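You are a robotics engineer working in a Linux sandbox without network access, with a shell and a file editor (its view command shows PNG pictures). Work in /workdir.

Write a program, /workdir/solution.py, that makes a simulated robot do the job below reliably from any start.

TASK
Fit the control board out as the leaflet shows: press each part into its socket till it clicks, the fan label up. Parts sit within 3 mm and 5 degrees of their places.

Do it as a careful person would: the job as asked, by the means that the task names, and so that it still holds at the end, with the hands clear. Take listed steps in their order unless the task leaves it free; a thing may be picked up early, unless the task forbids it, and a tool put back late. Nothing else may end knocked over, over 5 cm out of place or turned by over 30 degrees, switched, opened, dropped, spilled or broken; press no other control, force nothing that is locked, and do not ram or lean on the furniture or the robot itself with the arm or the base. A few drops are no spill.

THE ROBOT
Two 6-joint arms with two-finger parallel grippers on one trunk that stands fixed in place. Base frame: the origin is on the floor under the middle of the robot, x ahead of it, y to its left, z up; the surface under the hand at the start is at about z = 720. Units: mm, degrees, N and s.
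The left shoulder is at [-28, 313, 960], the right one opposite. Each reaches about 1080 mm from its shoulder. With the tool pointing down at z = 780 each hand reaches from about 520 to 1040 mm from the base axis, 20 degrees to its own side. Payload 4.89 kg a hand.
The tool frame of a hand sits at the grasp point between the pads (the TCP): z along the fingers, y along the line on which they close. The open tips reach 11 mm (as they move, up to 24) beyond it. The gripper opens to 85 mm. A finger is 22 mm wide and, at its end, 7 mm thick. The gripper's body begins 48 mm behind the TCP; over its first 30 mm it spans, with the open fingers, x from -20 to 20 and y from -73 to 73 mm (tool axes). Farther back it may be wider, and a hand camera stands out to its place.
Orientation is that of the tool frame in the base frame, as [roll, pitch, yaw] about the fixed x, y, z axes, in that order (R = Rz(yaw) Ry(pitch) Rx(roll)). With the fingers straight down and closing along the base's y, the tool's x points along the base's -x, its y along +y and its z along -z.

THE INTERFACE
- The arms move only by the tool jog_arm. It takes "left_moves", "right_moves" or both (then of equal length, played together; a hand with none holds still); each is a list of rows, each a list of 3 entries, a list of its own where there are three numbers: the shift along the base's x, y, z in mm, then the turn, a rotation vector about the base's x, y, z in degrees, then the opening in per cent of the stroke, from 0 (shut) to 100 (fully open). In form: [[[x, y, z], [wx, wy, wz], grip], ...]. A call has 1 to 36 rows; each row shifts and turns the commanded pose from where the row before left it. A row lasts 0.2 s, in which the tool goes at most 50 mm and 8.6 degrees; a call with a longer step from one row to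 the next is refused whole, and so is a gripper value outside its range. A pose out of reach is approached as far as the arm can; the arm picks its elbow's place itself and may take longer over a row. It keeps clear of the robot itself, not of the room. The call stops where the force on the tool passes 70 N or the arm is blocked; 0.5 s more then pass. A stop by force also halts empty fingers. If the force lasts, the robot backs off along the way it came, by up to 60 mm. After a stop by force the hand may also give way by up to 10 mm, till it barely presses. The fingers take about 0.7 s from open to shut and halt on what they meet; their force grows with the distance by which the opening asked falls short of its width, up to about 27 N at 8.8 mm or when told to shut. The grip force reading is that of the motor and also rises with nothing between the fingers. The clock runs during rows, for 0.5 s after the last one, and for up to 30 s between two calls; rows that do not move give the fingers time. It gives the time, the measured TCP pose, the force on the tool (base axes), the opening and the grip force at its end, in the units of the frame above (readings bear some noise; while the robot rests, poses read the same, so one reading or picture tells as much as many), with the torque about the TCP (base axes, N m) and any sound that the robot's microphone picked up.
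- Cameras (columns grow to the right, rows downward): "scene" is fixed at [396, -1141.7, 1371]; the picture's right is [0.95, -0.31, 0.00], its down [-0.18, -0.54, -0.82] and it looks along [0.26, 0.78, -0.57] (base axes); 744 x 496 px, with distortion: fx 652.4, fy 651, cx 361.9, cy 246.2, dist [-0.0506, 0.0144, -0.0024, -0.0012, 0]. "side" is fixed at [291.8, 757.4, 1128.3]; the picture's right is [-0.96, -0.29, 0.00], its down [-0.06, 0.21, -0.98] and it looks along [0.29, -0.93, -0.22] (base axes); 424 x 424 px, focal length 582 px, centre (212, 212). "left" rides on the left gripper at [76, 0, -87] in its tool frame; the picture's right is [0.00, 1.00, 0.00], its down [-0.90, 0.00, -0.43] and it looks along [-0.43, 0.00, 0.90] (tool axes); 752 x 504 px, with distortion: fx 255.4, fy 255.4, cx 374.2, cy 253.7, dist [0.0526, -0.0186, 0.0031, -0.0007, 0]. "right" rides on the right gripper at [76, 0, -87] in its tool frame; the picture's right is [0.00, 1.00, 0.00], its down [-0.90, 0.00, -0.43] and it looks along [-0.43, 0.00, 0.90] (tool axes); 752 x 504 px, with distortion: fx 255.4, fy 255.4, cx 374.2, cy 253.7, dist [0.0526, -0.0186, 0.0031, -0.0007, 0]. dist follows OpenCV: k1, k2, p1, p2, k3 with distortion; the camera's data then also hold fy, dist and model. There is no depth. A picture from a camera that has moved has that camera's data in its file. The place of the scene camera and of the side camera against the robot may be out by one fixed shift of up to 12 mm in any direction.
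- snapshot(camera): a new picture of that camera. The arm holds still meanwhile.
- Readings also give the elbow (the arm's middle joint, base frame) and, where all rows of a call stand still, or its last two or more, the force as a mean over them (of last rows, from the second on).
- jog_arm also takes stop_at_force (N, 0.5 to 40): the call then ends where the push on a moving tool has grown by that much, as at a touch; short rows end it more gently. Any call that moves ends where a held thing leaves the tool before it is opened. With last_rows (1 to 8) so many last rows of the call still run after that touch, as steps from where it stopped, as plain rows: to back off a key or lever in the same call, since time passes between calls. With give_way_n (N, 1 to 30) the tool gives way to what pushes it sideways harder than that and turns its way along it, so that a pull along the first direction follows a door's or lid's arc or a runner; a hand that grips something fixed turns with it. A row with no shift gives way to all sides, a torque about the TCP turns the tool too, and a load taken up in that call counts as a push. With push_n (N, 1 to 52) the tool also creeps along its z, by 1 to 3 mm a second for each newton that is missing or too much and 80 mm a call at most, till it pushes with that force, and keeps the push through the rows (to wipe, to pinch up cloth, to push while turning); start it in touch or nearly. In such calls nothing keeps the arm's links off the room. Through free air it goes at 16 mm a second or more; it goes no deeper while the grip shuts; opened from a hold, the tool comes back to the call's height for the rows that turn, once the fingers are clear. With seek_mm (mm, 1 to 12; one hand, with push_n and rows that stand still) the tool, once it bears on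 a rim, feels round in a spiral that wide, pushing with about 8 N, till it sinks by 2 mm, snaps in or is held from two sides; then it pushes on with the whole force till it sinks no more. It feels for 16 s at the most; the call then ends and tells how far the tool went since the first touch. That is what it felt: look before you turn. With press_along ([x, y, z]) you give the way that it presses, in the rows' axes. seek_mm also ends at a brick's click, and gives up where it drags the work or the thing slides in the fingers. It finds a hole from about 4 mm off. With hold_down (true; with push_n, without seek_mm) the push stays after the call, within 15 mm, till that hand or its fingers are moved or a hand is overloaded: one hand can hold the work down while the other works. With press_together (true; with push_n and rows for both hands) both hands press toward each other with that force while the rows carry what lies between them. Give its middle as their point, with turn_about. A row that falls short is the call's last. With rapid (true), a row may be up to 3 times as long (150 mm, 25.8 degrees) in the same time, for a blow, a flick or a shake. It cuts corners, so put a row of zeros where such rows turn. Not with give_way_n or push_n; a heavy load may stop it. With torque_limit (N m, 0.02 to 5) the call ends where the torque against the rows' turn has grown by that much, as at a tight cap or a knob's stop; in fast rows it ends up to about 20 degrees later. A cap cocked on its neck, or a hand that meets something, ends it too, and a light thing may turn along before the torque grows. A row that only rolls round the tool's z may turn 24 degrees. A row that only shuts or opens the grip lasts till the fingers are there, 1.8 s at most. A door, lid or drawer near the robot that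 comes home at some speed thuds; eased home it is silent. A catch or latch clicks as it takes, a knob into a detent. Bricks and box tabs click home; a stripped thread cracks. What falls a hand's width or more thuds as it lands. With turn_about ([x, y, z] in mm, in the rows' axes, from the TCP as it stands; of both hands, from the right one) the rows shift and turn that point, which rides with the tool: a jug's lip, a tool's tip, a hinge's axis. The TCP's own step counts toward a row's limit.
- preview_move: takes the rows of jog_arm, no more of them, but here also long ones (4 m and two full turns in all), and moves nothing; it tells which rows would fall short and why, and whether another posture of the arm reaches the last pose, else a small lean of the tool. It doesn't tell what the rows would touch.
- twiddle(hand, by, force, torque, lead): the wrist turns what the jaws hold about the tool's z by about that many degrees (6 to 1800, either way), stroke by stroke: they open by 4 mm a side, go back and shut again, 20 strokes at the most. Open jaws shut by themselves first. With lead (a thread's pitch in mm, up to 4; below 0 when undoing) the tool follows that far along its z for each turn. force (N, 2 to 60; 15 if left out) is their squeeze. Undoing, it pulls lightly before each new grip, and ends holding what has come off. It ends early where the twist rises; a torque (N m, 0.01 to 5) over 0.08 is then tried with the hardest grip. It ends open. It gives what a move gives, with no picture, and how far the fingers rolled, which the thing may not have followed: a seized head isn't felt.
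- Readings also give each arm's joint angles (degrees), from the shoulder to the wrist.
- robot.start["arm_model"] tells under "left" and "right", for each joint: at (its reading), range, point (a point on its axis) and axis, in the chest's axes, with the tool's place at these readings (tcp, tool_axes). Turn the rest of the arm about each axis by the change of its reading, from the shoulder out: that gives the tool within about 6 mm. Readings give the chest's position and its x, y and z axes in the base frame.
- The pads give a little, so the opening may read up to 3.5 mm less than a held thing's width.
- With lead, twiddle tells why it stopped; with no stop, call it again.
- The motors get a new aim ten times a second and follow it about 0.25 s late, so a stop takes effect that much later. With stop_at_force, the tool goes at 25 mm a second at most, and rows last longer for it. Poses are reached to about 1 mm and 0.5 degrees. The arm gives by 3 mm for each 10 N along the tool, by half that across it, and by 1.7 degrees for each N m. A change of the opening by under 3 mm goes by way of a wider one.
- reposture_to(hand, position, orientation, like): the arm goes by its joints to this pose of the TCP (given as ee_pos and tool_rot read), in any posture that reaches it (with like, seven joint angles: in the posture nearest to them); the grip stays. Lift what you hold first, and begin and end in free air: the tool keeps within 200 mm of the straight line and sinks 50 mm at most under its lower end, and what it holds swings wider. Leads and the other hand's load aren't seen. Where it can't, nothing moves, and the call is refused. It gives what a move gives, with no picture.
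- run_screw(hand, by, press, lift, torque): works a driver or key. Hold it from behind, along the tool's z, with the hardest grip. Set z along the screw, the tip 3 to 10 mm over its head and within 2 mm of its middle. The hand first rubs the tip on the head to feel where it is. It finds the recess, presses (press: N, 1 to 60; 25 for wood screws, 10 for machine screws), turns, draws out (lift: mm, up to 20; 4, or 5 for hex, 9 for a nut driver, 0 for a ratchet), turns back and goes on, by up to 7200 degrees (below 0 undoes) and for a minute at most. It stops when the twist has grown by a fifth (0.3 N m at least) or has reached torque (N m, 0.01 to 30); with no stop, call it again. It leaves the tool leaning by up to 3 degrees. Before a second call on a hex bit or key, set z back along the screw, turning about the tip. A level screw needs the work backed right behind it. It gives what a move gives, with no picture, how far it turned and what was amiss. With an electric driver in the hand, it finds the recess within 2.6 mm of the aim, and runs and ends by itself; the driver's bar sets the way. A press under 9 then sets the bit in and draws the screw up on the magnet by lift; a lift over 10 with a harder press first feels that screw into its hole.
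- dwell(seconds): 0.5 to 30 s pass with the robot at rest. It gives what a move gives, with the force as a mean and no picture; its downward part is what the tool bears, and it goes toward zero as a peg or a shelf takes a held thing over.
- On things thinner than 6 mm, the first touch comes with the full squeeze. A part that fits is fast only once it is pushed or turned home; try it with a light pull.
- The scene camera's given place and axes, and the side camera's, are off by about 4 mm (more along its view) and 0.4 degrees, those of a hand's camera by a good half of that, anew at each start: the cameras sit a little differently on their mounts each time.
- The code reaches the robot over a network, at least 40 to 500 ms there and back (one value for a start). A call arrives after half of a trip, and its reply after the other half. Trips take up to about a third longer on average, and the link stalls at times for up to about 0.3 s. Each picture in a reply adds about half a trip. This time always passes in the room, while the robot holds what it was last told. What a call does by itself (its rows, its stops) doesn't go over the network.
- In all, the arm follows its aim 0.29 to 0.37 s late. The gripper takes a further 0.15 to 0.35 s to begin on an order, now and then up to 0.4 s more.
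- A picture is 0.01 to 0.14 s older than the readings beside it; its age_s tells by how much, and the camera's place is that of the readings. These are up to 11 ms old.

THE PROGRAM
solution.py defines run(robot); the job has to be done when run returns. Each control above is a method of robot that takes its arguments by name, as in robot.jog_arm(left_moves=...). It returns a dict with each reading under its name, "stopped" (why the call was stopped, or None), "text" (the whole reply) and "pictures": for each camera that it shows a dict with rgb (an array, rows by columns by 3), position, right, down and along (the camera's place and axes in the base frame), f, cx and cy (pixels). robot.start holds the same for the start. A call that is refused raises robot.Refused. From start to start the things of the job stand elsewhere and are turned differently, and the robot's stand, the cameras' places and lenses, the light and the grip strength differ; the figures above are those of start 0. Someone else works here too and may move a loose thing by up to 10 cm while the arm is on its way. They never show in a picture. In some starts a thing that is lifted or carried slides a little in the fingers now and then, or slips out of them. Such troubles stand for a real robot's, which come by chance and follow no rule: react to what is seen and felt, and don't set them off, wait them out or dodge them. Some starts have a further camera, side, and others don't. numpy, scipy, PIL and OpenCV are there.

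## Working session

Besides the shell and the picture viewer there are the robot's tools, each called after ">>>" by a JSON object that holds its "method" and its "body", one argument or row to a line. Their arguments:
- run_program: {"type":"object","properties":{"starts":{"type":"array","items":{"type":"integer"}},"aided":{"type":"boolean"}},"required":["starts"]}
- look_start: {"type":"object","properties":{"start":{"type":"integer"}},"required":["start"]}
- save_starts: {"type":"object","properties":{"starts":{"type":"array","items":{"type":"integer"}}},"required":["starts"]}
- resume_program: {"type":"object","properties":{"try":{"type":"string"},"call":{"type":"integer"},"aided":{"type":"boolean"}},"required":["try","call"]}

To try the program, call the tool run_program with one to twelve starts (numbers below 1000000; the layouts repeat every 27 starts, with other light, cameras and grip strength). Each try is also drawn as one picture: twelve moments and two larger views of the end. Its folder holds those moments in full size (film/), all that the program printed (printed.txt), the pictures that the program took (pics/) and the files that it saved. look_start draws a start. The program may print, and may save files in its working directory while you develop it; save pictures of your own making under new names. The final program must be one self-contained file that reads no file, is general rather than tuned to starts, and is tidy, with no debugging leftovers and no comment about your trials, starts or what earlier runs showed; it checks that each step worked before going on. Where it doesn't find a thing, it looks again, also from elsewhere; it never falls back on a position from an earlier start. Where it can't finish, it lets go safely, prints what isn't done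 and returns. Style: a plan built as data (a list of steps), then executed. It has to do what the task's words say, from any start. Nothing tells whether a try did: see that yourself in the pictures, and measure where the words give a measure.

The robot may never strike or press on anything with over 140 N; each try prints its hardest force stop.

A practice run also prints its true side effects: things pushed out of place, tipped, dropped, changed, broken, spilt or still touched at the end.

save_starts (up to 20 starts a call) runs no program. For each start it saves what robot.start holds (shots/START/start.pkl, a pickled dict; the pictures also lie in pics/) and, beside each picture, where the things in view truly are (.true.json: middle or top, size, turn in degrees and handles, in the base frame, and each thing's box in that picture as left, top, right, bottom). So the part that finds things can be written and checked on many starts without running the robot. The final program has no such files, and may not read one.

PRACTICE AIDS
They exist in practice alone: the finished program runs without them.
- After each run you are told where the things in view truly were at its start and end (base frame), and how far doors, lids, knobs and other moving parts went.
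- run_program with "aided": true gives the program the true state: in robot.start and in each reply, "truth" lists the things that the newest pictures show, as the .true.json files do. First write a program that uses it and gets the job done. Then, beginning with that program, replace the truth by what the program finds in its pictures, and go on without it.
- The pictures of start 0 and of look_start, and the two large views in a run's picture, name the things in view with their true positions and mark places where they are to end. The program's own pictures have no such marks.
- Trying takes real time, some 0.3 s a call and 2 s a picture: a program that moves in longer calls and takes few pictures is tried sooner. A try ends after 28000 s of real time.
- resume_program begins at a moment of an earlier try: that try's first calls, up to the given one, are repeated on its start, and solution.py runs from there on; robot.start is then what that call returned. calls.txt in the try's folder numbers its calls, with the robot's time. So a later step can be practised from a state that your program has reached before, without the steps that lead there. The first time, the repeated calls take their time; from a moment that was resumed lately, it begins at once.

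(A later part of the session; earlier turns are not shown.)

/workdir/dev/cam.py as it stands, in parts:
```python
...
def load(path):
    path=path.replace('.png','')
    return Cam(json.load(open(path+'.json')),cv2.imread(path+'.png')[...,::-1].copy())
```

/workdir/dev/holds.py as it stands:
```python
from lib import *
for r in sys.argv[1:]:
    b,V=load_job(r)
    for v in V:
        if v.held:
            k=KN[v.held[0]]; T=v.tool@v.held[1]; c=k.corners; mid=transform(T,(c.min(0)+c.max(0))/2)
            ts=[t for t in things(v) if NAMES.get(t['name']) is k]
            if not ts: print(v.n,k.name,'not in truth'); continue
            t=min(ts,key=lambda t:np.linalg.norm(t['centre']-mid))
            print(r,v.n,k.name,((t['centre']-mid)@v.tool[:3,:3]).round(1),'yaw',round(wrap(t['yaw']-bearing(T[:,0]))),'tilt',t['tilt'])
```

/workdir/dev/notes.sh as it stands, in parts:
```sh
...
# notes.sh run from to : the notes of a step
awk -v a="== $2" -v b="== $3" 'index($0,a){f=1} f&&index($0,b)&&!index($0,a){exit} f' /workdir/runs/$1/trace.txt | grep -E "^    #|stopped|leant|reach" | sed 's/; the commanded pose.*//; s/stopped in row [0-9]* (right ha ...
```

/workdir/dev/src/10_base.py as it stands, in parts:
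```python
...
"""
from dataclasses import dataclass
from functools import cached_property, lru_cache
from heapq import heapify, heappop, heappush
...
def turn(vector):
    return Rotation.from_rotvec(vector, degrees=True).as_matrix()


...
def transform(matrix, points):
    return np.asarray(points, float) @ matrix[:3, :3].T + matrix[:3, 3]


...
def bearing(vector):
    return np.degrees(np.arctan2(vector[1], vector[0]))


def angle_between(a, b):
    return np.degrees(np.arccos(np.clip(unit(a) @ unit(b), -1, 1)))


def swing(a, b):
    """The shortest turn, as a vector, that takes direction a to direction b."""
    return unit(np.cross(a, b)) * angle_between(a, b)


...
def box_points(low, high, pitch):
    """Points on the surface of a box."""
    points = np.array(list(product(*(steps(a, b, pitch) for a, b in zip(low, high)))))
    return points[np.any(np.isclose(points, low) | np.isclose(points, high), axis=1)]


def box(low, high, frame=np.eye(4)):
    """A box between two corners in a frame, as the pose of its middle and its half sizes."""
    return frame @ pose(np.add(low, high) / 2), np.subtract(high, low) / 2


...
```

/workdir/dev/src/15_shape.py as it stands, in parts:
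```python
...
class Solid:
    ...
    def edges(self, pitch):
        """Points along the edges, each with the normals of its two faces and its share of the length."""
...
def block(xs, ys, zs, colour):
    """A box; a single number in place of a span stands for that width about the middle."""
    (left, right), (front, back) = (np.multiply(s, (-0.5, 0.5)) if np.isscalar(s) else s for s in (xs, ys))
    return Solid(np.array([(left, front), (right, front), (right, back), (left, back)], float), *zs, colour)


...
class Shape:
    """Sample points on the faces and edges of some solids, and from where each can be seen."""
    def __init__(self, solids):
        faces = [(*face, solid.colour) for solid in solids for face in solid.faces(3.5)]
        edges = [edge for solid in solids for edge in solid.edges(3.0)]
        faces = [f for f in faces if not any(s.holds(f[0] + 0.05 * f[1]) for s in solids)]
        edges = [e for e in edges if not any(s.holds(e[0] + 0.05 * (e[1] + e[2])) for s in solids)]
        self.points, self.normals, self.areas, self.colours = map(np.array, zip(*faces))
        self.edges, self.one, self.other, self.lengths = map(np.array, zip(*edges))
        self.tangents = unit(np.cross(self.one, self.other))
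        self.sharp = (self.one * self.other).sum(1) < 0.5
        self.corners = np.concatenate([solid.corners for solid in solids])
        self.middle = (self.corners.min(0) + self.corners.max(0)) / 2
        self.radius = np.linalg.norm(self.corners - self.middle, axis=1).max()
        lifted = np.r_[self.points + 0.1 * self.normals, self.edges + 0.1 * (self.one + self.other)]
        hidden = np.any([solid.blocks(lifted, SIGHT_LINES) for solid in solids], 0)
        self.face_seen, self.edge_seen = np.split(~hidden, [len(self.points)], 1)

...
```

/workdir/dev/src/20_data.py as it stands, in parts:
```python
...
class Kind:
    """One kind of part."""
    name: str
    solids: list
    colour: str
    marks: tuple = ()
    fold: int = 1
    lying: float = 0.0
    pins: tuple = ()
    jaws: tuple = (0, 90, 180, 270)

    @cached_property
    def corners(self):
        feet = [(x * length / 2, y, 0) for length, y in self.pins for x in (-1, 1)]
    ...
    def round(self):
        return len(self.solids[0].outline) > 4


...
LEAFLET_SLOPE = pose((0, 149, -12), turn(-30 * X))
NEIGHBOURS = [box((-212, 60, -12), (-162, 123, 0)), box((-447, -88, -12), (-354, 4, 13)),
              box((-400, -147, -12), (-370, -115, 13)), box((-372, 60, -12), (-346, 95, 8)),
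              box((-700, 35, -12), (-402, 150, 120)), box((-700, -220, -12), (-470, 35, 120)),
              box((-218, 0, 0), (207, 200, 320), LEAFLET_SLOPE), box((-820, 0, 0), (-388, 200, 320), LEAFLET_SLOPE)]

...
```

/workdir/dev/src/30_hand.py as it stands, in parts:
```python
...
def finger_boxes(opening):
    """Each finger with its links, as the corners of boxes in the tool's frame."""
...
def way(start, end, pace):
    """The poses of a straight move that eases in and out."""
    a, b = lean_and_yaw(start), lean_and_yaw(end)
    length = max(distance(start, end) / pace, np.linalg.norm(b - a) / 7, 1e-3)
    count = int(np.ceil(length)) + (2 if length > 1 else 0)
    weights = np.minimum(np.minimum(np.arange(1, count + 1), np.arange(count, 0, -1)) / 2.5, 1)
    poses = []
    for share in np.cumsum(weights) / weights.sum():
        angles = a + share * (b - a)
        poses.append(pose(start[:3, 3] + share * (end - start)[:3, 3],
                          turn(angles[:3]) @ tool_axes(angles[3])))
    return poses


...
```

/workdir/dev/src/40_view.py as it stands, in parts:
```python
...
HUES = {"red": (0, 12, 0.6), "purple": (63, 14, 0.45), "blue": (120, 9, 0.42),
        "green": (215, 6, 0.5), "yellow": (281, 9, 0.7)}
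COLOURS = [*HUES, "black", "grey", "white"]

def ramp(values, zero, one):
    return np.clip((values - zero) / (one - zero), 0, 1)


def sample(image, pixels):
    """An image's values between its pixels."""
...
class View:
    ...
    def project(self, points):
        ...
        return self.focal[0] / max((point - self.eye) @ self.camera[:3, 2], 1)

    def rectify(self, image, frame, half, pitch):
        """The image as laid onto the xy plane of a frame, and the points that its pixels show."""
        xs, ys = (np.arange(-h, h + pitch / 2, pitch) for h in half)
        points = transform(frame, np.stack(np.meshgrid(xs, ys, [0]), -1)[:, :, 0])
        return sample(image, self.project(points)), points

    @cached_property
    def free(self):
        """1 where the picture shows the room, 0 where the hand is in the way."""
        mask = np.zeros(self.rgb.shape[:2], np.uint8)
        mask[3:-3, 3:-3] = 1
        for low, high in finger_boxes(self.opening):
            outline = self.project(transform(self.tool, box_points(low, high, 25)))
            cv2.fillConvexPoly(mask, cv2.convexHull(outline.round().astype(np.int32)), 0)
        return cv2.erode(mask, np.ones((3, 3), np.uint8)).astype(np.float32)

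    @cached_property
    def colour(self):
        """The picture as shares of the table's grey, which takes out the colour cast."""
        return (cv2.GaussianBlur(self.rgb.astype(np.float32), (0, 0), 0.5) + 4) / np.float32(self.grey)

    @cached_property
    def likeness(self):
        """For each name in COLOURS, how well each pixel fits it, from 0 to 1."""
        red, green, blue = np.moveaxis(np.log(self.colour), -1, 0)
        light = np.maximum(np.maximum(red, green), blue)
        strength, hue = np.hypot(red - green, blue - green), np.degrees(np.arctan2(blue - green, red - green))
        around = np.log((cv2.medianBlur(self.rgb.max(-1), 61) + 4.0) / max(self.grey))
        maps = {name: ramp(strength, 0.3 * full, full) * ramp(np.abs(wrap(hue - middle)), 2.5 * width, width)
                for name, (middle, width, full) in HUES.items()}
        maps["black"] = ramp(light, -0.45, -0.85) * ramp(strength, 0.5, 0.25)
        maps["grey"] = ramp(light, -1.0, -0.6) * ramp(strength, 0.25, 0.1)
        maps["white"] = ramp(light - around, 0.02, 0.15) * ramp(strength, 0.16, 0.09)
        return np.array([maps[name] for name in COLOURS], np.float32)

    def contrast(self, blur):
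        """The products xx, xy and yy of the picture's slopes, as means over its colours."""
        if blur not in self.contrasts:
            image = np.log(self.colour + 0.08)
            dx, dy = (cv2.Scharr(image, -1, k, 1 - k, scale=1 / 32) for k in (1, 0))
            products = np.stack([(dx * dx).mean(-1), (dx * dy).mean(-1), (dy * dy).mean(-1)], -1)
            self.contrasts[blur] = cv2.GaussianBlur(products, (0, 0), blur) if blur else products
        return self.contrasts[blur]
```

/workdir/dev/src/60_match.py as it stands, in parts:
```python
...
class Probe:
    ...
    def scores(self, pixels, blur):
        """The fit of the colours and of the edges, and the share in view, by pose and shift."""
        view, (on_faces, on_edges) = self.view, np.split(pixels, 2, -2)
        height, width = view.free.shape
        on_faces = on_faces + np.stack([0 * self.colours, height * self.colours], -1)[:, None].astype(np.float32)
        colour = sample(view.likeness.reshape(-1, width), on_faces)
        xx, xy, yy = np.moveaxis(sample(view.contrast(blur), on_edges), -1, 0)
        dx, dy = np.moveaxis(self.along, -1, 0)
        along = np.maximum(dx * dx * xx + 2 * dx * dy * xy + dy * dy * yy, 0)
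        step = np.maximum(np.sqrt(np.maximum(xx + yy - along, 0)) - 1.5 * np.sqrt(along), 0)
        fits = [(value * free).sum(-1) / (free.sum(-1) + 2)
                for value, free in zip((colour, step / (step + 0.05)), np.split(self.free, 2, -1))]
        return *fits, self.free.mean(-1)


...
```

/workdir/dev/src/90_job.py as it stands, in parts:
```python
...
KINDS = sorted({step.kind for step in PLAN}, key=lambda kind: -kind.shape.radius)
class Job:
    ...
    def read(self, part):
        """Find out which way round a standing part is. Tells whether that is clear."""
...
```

View /workdir/pics/t.png

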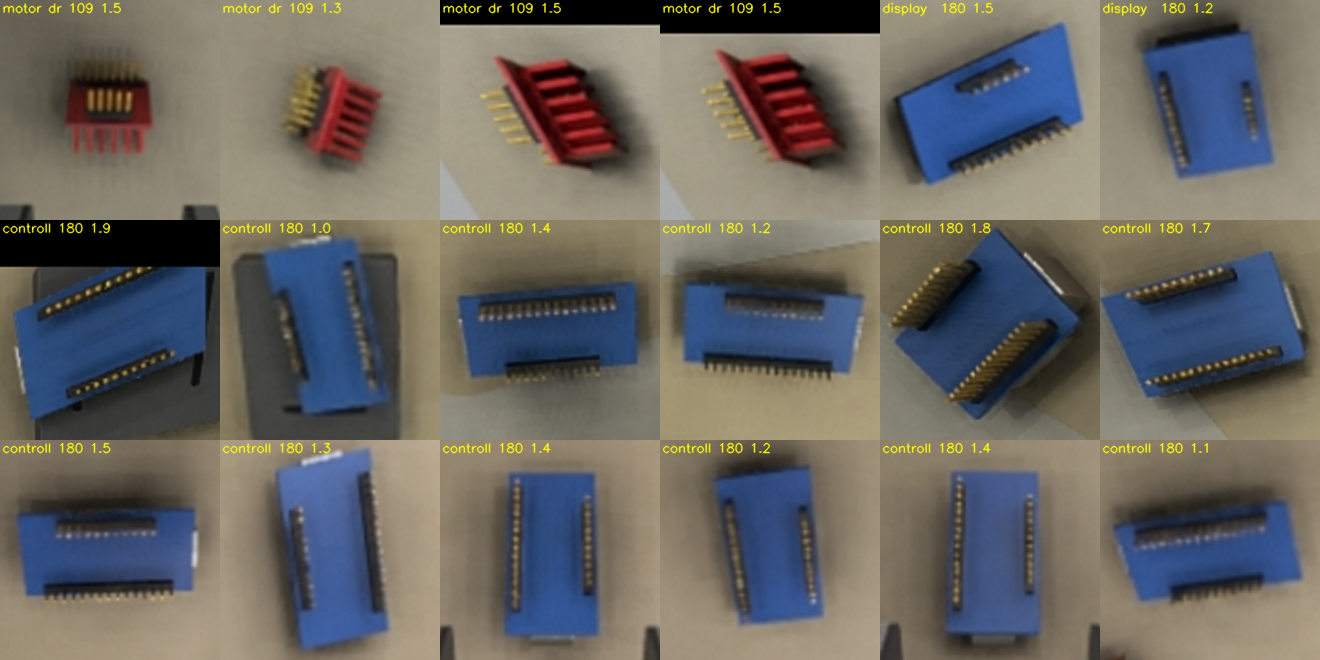

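```bash
cd /workdir/dev; cp -r src src_v1; python3 - <<'E'
import re
def sub(f,a,b,n=1):
    s=open('src/'+f).read(); assert a in s,(f,a); open('src/'+f,'w').write(s.replace(a,b) if n==0 else s.replace(a,b,n))
sub('10_base.py','from dataclasses import dataclass\n','from copy import copy\nfrom dataclasses import dataclass\n')
sub('15_shape.py','edges = [edge for solid in solids for edge in solid.edges(3.0)]','edges = [edge for solid in solids if solid.colour != "gold" for edge in solid.edges(3.0)]')
sub('20_data.py','''    colour: str
    marks''','''    colours: tuple
    marks''')
sub('20_data.py','''    @cached_property
    def corners(self):
        feet = [(x * length / 2, y, 0) for length, y in self.pins for x in (-1, 1)]
        return np.array([*self.shape.corners, *feet])

    @cached_property
    def shape(self):
        return Shape(self.solids)
''','''    @cached_property
    def pieces(self):
        """The body and its rows of pins, each on a black strip."""
        layers = [(1.2, (5.7, self.solids[0].low), "black"), (0.4, (0, 5.7), "gold")]
        return self.solids + [block(length, (y - half, y + half), zs, colour)
                              for (length, y), (half, zs, colour) in product(self.pins, layers)]

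    @cached_property
    def shape(self):
        return Shape(self.pieces)

    @property
    def corners(self):
        return self.shape.corners

    @property
    def usual(self):
        """The axes of such a part as it is laid out on the table."""
        return turn(self.lying * X)

    @cached_property
    def rests(self):
        """The ways in which it may rest on the table: its axes, and the angle that it takes to topple it."""
        volumes = [cv2.contourArea(s.outline.astype(np.float32)) * (s.high - s.low) for s in self.solids]
        weight = np.average([s.corners.mean(0) for s in self.solids], 0, volumes)
        planes = np.unique(ConvexHull(self.corners).equations.round(4), axis=0)
        downs, heights = planes[:, :3], -planes[:, 3] - planes[:, :3] @ weight
        cosines = np.clip(downs @ downs.T, -1, 1)
        to_edge = (heights - cosines * heights[:, None]) / (np.sqrt(1 - cosines ** 2) + 1e-9)
        margins = np.degrees(np.arctan2(np.where(cosines < 0.999, to_edge, np.inf).min(1), heights))
        rests = []
        for k in np.argsort(-margins):
            if margins[k] > -4 and all(angle_between(axes[2], -downs[k]) > 25 for axes, _ in rests):
                rests.append((turn(swing(downs[k] + 1e-6 * Y, -Z)), margins[k]))
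        return rests
''')
s=open('src/20_data.py').read()
for c in ['blue','red','green','yellow','purple','white','black']:
    s=s.replace(f')], "{c}",',f')], ("{c}",),')
s=s.replace('(9.6, 19), "black")], ("black",),','(9.6, 19), "black")], ("black", "blue"),')
open('src/20_data.py','w').write(s)
sub('20_data.py','''NEIGHBOURS = [box((-212, 60, -12), (-162, 123, 0)), box((-447, -88, -12), (-354, 4, 13)),
              box((-400, -147, -12), (-370, -115, 13)), box((-372, 60, -12), (-346, 95, 8)),
              box((-700, 35, -12), (-402, 150, 120)), box((-700, -220, -12), (-470, 35, 120)),
              box((-218, 0, 0), (207, 200, 320), LEAFLET_SLOPE), box((-820, 0, 0), (-388, 200, 320), LEAFLET_SLOPE)]''',
'''LEAFLETS = [box((-218, 0, 0), (207, 200, 320), LEAFLET_SLOPE), box((-820, 0, 0), (-388, 200, 320), LEAFLET_SLOPE)]
NEIGHBOURS = [box((-212, 60, -12), (-162, 123, 0)), box((-447, -88, -12), (-354, 4, 13)),
              box((-400, -147, -12), (-370, -115, 13)), box((-372, 60, -12), (-346, 95, 8)),
              box((-700, 35, -12), (-402, 150, 120)), box((-700, -220, -12), (-470, 35, 120)), *LEAFLETS]''')
sub('30_hand.py','np.linalg.norm(b - a) / 7,','np.linalg.norm(b - a) / 6.5,')
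sub('40_view.py','COLOURS = [*HUES, "black", "grey", "white"]','COLOURS = [*HUES, "black", "grey", "white", "gold"]')
sub('40_view.py','''    @cached_property
    def free(self):
        """1 where the picture shows the room, 0 where the hand is in the way."""
        mask = np.zeros(self.rgb.shape[:2], np.uint8)
        mask[3:-3, 3:-3] = 1
        for low, high in finger_boxes(self.opening):
            outline = self.project(transform(self.tool, box_points(low, high, 25)))
            cv2.fillConvexPoly(mask, cv2.convexHull(outline.round().astype(np.int32)), 0)
        return cv2.erode(mask, np.ones((3, 3), np.uint8)).astype(np.float32)
''','''    def blank(self, image, points):
        """Set an image to zero where the picture shows the convex body round some points."""
        ahead = points[(points - self.eye) @ self.camera[:3, 2] > 15]
        if len(ahead):
            outline = cv2.convexHull(self.project(ahead).round().astype(np.int32))
            cv2.fillConvexPoly(image, outline, 0)
            cv2.polylines(image, [outline], True, 0, 3)

    @cached_property
    def free(self):
        """1 where the picture shows the room, 0 where the hand is in the way."""
        mask = np.zeros(self.rgb.shape[:2], np.float32)
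        mask[4:-4, 4:-4] = 1
        for low, high in finger_boxes(self.opening):
            self.blank(mask, transform(self.tool, box_points(low, high, 25)))
        return mask

    def without(self, screens, parts):
        """This view less what lies behind some screens, and less the colours that some parts account for."""
        likeness, view = self.likeness.copy(), copy(self)
        view.free, view.likeness = self.free.copy(), likeness
        for screen in screens:
            self.blank(view.free, screen)
        for part in parts:
            for solid in part.kind.solids[:2]:
                self.blank(likeness[COLOURS.index(solid.colour)], transform(part.pose, solid.corners))
        return view
''')
sub('40_view.py','from 0 to 1."""\n        red','from 0 to 255."""\n        red')
sub('40_view.py','''        return np.array([maps[name] for name in COLOURS], np.float32)
''','''        warmth = np.minimum(red, green) - blue
        glints = ramp(cv2.morphologyEx(warmth, cv2.MORPH_TOPHAT, np.ones((13, 13), np.uint8)), 0.06, 0.2)
        maps["gold"] = cv2.dilate(glints * ramp(warmth, 0.08, 0.22), np.ones((3, 3), np.uint8))
        return np.array([255 * maps[name] for name in COLOURS]).astype(np.uint8)
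''')
sub('60_match.py','colour = sample(view.likeness.reshape(-1, width), on_faces)','colour = sample(view.likeness.reshape(-1, width), on_faces) / np.float32(255)')
E
grep -n "Kind(" -A2 src/20_data.py | grep -o '], (.*' | cut -c1-50
cat > f4.py <<'E'
from lib import *
for k in KINDS: print(k.name,[(round(angle_between(a[2],Z)),round(bearing(a[2])),round(m)) for a,m in k.rests])
E
python3 f4.py; grep -h "grip_force\|closed" ../runs/017_start14/trace.txt | head -3; python3 - <<'E'
import pickle
for r in ['017_start1','017_start3','017_start12','017_start14']:
    L=pickle.load(open(f'/workdir/runs/{r}/log.pkl','rb'))
    print(r,[e['read']['right_grip_force'] for e in L if e['held']][:12])
E
for r in 1 3 12 14; do grep "pressed" ../runs/017_start$r/trace.txt | cut -c15-50 | tr '\n' ' '; echo; done
```

```text
], ("blue",), pins=[(40, -10.2), (30, 10.2)])
], ("red",),
], ("blue",),
], ("green",), fold=2)
], ("yellow",), fold=2, lying=90)
], ("black", "blue"),
], ("purple",),
], ("black",), fold=2,
], ("white",), fold=12, jaws=np.arange(0, 360, 30)
], ("black",), fold=4)
fan [(0, -90, 74), (180, -90, 74), (90, 90, 16), (90, 0, 16), (90, -90, 16), (90, -180, 16)]
controller [(180, -90, 58), (0, -90, 39), (108, -90, 13), (108, 90, 13), (90, 0, 8), (74, 90, -4), (74, -90, -4)]
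display [(180, -90, 65), (0, -90, 39), (96, -180, 9), (96, 0, 9), (108, 90, 7), (108, -90, 7), (66, -90, 5), (66, 90, 5)]
fuse [(90, 90, 65), (90, -90, 65), (180, -90, 23), (90, 0, 18), (90, -180, 18), (0, -90, 2)]
relay [(180, -90, 49), (90, 90, 41), (90, -90, 41), (90, 0, 35), (90, -180, 35), (0, -90, 21)]
motor driver [(109, 90, 37), (109, -90, 37), (180, -90, 34), (0, -90, 31), (98, 0, 26), (98, -180, 26), (53, -165, 0), (53, -15, 0)]
terminal plug [(180, -90, 40), (90, 90, 31), (90, -90, 31), (90, 0, 24), (90, -180, 24), (0, -90, 22)]
radio [(180, -90, 54), (0, -90, 26), (102, -90, 24), (102, 90, 24), (108, 0, 15), (108, -180, 15), (47, -162, 5), (47, -18, 5), (70, -180, -3), (70, 0, -3), (66, 90, -3), (66, -90, -3)]
buzzer [(180, -90, 59), (0, -90, 21), (90, -173, 8), (90, -7, 8), (90, 97, 8), (90, -83, 8), (90, 23, 7), (90, -113, 7), (90, 67, 7), (90, 157, 7), (90, -38, 7), (90, 128, 7), (90, -142, 7), (56, 0, 2), (56, -180, 2), (57, -90, 2), (57, 90, 2)]
knob [(0, -90, 49), (180, -90, 48), (90, 97, 8), (90, 7, 8), (90, -97, 8), (90, 173, 8), (90, -67, 7), (90, -23, 7), (90, 67, 7), (90, -157, 7), (90, -128, 7), (90, 38, 7), (90, 128, 7)]
    # closed 19.90 [-0.34 -0.    0.19]
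    # closed 20.00 [-0.02 -0.    0.08]
    # closed 19.90 [-0.27 -0.   -0.22]
017_start1 [13.7, 13.3, 13.8, 13.5, 13.5, 13.6, 13.1, 13.8, 13.0, 13.1, 10.4, 13.3]
017_start3 [18.9, 18.8, 19.6, 19.4, 19.0, 19.3, 18.7, 19.1, 14.5, 15.4, 19.1, 19.4]
017_start12 [15.1, 15.0, 14.7, 14.9, 14.6, 14.8, 14.0, 14.7, 14.8, 14.8, 14.5, 14.2]
017_start14 [9.8, 10.3, 10.3, 8.0, 11.4, 10.3, 8.2, 10.1, 11.1, 8.5, 10.5, 10.2]
[-0.07  0.72 -0.3 ] True [-0.16  1.42  0.7 ] True [0.21 0.61 0.6 ] True [-0.27  0.31  0.01] True [0.53 0.62 0.01] True [-0.09 -0.04  0.09] True [ 0.08  0.93 -0.  ] True [ 0.41 -0.36  0.1 ] True [ 0.13 -1.49 -0.45] True [-0.43 -1.12 -0.28] True [ 0.32 -0.7  -0.01] True [-0.27  0.18 -0.1 ] True [ 1.01 -0.88  0.4 ] True [-0.72  0.09  0.6 ] True [-0.09 -0.02  0.01] True 
[-2.46 -3.47  0.4 ] False [-0.39 -4.54 -1.7 ] False [1.05 3.84 0.6 ] False [0.98 3.92 0.6 ] False [-3.46 -4.62 -1.7 ] False [1.78 3.95 0.  ] False [0.31 0.21 5.77] False [ 0.25 -8.06  3.69] False [ 6.72 -5.67  6.22] False [-0.84  4.97 -1.49] False [-1.   -0.02  5.76] False [-0.3  -0.    6.04] False [ 0.05 -5.59 -1.8 ] False [-0.65 -3.42  0.2 ] False [ 1.08 -5.1   3.11] False [1.76 4.03 0.6 ] False [ 0.6  -0.91  0.5 ] True [ 0.74 -0.84  0.5 ] True [0.75 0.2  0.5 ] True [ 0.13 -1.64 -4.82] False [ 0.66 -2.11 -5.02] False [ 0.69  0.22 -0.  ] True [ 0.65  0.1  -0.09] True [ 0.53  0.8  -0.2 ] True [ 0.55 -0.07  0.1 ] True [ 0.53  0.07 -0.3 ] True [-0.22 -0.55  0.34] True [-0.3  -0.29  0.65] True [ 0.56 -0.01 -0.1 ] True [-0.87  0.12 -0.5 ] True [ 0.02 -0.03  0.61] True [-1.21 -0.18  0.6 ] True [ 0.34 -0.63 -0.1 ] True 
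[-0.95  0.18 -0.4 ] True [-0.63 -0.99  0.3 ] True [-0.34 -1.03  0.2 ] True [-0.87  0.36  0.  ] True [-0.41 -0.   -0.1 ] True [-0.28  0.81 -0.2 ] True [ 1.01 -0.15  0.2 ] True [ 0.24  0.01 -0.2 ] True [ 0.37 -0.3  -0.12] True [ 0.17 -0.11  0.55] True [-0.78  0.01 -0.39] True [-0.06  0.52  0.8 ] True [-4.99  3.25 11.17] False [ 2.95 -0.37  2.5 ] True 
[-0.21 -0.42 -0.4 ] True [0.48 0.19 0.6 ] True [0.53 0.16 0.4 ] True [0.66 1.17 0.3 ] True [0.43 0.78 8.11] True [ 0.79 -0.24 -0.4 ] True [-0.64  0.39 -0.16] True [ 0.28 -0.29  0.3 ] True [-0.05 -0.24  0.1 ] True [-0.52 -0.39  0.02] True [-0.77 -2.07  0.01] True [ 0.78 -0.37 -0.1 ] True [-2.07  0.27 -4.48] True [-0.16  0.09  0.2 ] True [-0.78 -0.02 -3.4 ] True [-1.04 -0.77 -0.1 ] True 
```

```bash
cd /workdir/dev; awk '/== K1/{f=1} /== K2/{exit} f' ../runs/017_start3/trace.txt | sed 's/; the commanded pose is now the measured one//; s/stopped in row [0-9]* (right hand): //' | cut -c1-230 | head -60; python3 holds.py 017_start3 | tail -22
```

```text
    # == K1
514 t=1296.6 [494.3, -129.1, 811.9] [-180.0, 0.0, -88.6] F[0.3, 0.1, 0.1] w36.4   
515 picture 92
    # confirm 0.72 0.20
    # marks 3.02
    # take relay [ 495.61 -128.81  736.7 ] w 24.00 37.00 tilt 0.00 True True
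516 t=1298.8 [495.4, -128.1, 811.2] [-180.0, 0.0, -88.6] F[0.3, -0.6, -0.8] w36.4   
517 t=1301.8 [495.0, -128.6, 760.2] [-180.0, 0.0, -88.6] F[0.1, 0.2, 0.0] w36.4 {'stop_at_force': 6}  
518 t=1302.9 [496.0, -128.9, 756.0] [-180.0, 0.0, -88.6] F[0.5, -0.4, 1.0] w36.4 {'stop_at_force': 6}  
519 t=1304.9 [496.0, -128.9, 755.9] [-180.0, 0.0, -88.6] F[0.3, -0.5, -0.1] w24.0   
    # closed 24.00 [-0.1   0.   -0.06]
520 t=1306.3 [496.0, -128.9, 755.9] [-180.0, 0.0, -88.6] F[-0.5, 0.1, -0.1] w24.0   
521 t=1307.8 [496.8, -129.3, 767.4] [-180.0, 0.0, -88.6] F[0.4, -0.6, -0.6] w24.0   
522 t=1313.7 [788.7, -243.3, 790.2] [-179.8, 0.0, -179.8] F[0.2, 0.0, 0.7] w24.0   
523 picture 93
    # hold 0.29 0.57 [-1.86  0.    5.25] [-0.   -3.69 -0.  ]
524 t=1314.8 [789.1, -239.8, 789.6] [-180.0, -3.8, -179.8] F[-0.8, -0.2, -0.5] w24.0 {'stop_at_force': 4}  
525 t=1316.6 [788.7, -241.5, 784.9] [-180.0, -3.8, 179.7] F[-0.7, 0.7, 0.0] w24.0 {'stop_at_force': 4}  
526 t=1318.1 [788.7, -241.4, 784.8] [-180.0, -3.8, 179.7] F[0.0, -0.5, 0.0] w24.0   
527 t=1335.0 [788.3, -240.9, 769.6] [-179.5, -5.5, 179.9] F[-0.2, -0.4, 3.0] w24.0 {'push_n': 20, 'seek_mm': 3, 'press_along': [0, 0, -1]} it sank and bears again, or is held from two sides the right tool went since the first touc
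    # pressed [ 0.13 -1.64 -4.82] False
528 t=1337.7 [789.2, -241.1, 794.8] [179.9, -3.8, 179.9] F[0.2, -0.1, -0.3] w24.0   
529 picture 94
    # hold 0.58 0.58 [-1.76 -0.    2.43] [0.   6.12 0.  ]
530 t=1338.9 [788.2, -240.8, 790.7] [179.9, -3.8, 179.9] F[0.2, 0.9, 0.8] w24.0 {'stop_at_force': 4}  
531 t=1340.7 [788.0, -240.6, 782.0] [-179.9, -3.4, -179.6] F[-0.7, 0.6, -0.2] w24.0 {'stop_at_force': 4}  
532 t=1341.7 [788.0, -240.6, 782.8] [-179.9, -3.4, -179.6] F[-0.5, 0.9, 0.2] w24.0   
533 t=1342.6 [789.3, -242.1, 782.8] [-179.9, -3.4, -179.6] F[-0.3, 0.2, 0.8] w24.0   
534 t=1343.6 [788.6, -240.4, 782.9] [-179.9, -3.4, -179.6] F[-0.7, 0.1, -0.1] w24.0   
535 t=1345.1 [788.5, -240.4, 783.3] [-179.9, -3.4, -179.6] F[0.0, 0.4, -0.9] w24.0   
536 t=1350.5 [786.1, -241.8, 769.4] [-180.0, -3.1, -179.5] F[0.8, -0.4, 2.2] w24.0 {'push_n': 20, 'seek_mm': 3, 'press_along': [0, 0, -1]} it sank and bears again, or is held from two sides the right tool went since the first touc
    # pressed [ 0.66 -2.11 -5.02] False
537 t=1353.2 [788.7, -241.7, 795.4] [179.8, -3.5, -180.0] F[-1.0, 0.6, 1.1] w24.0   
    # put down [ 526.91 -145.4   720.  ] 0.00
538 t=1357.4 [527.9, -146.2, 815.5] [-179.6, -0.1, -149.9] F[-0.2, 0.2, 0.5] w20.3  the held thing left the tool 
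    # lost: the relay slipped out of the fingers
539 t=1364.6 [532.0, -126.0, 841.0] [-179.8, 9.8, 80.1] F[0.1, 0.1, 0.4] w85.5   
540 picture 95
541 t=1370.1 [547.5, -147.1, 840.4] [-180.0, -9.9, 179.8] F[-0.7, -0.1, -0.3] w85.5   
542 picture 96
543 t=1375.0 [525.7, -162.8, 841.2] [179.9, 9.8, -100.0] F[0.2, 0.0, 0.1] w85.5   
544 picture 97
    # found relay False [ 564.62 -160.67  736.7 ] z [0. 0. 1.] x [ 0.43 -0.9   0.  ] 0.70
    # setback the relay slipped out of the fingers
545 t=1383.4 [714.0, -157.9, 810.9] [179.9, 0.0, 138.9] F[-0.7, 0.2, 0.2] w31.8   
546 picture 98
    # confirm 0.69 0.40
    # marks 4.54
    # take relay [ 715.54 -154.91  736.7 ] w 19.00 32.00 tilt 0.00 True True
547 t=1385.9 [715.7, -154.9, 811.5] [179.9, 0.0, 138.4] F[0.9, 0.5, -0.5] w31.8   
548 t=1388.9 [716.1, -153.9, 762.7] [180.0, 0.0, 138.4] F[-0.3, -0.6, -1.5] w31.8 {'stop_at_force': 6}  
549 t=1390.1 [715.0, -154.6, 756.9] [-179.7, 0.1, 138.8] F[-0.5, -0.5, -0.6] w31.8 {'stop_at_force': 6}  
550 t=1392.0 [715.0, -154.6, 756.9] [-179.7, 0.1, 138.8] F[0.0, 0.0, 0.4] w18.8   
    # closed 18.80 [-0.61  0.   -0.26]
551 t=1393.4 [715.0, -154.6, 756.9] [-179.7, 0.1, 138.8] F[0.4, 0.2, 0.5] w18.8   
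552 t=1395.0 [714.5, -154.3, 768.7] [-179.7, 0.1, 138.8] F[-0.3, -0.3, -0.9] w18.8   
553 t=1401.8 [789.2, -241.8, 789.7] [179.8, 0.0, -90.2] F[-0.1, -0.1, 0.1] w18.8   
554 picture 99
    # hold 0.45 0.54 [-2.2  -0.    3.09] [ 0.   -0.75 -0.  ]
555 t=1403.0 [789.2, -241.5, 786.9] [179.8, 0.0, -89.7] F[-0.3, 0.3, 0.2] w18.8 {'stop_at_force': 4}  
017_start3 172 controller [ 3.8  0.1 -0.5] yaw 180 tilt 0
017_start3 191 controller [ 2.1  0.5 -0.2] yaw 180 tilt 1
017_start3 199 controller [2.7 1.  0.2] yaw -180 tilt 0
017_start3 218 controller [ 3.   0.8 -0.7] yaw 180 tilt 1
017_start3 224 controller [3.3 0.  0.3] yaw 180 tilt 1
017_start3 470 motor driver [-0.4 -0.4  0.7] yaw -1 tilt 0
017_start3 488 motor driver [-0.5  0.4  0.3] yaw 0 tilt 0
017_start3 506 motor driver [1.1 0.1 0.5] yaw 0 tilt 1
017_start3 523 relay [ 0.9 -0.1  1. ] yaw 0 tilt 0
017_start3 529 relay [ 3.   0.1 -3.6] yaw 0 tilt 4
017_start3 554 relay [0.6 0.3 0.7] yaw 0 tilt 0
017_start3 571 relay [-0.5  0.4  0.2] yaw 0 tilt 1
017_start3 589 terminal plug [ 0.8 -0.2 -0.9] yaw 1 tilt 1
017_start3 605 terminal plug [-0.6  0.3 -0.5] yaw 0 tilt 0
017_start3 624 terminal plug [-0.9  0.1 -0.1] yaw 180 tilt 0
017_start3 653 fuse [0.1 0.3 0.3] yaw 0 tilt 0
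017_start3 682 fuse [-0.2  0.1  0.3] yaw -180 tilt 0
017_start3 700 display [ 0.  -0.  -0.1] yaw 0 tilt 1
017_start3 717 radio [-1.9  0.8 -0.5] yaw 1 tilt 1
017_start3 740 buzzer [-0.8  0.9  0.1] yaw 1 tilt 0
017_start3 759 knob [-0.9 -0.2 -0.3] yaw 40 tilt 1
017_start3 777 fan [ 0.1 -0.   0.2] yaw -180 tilt 0
```

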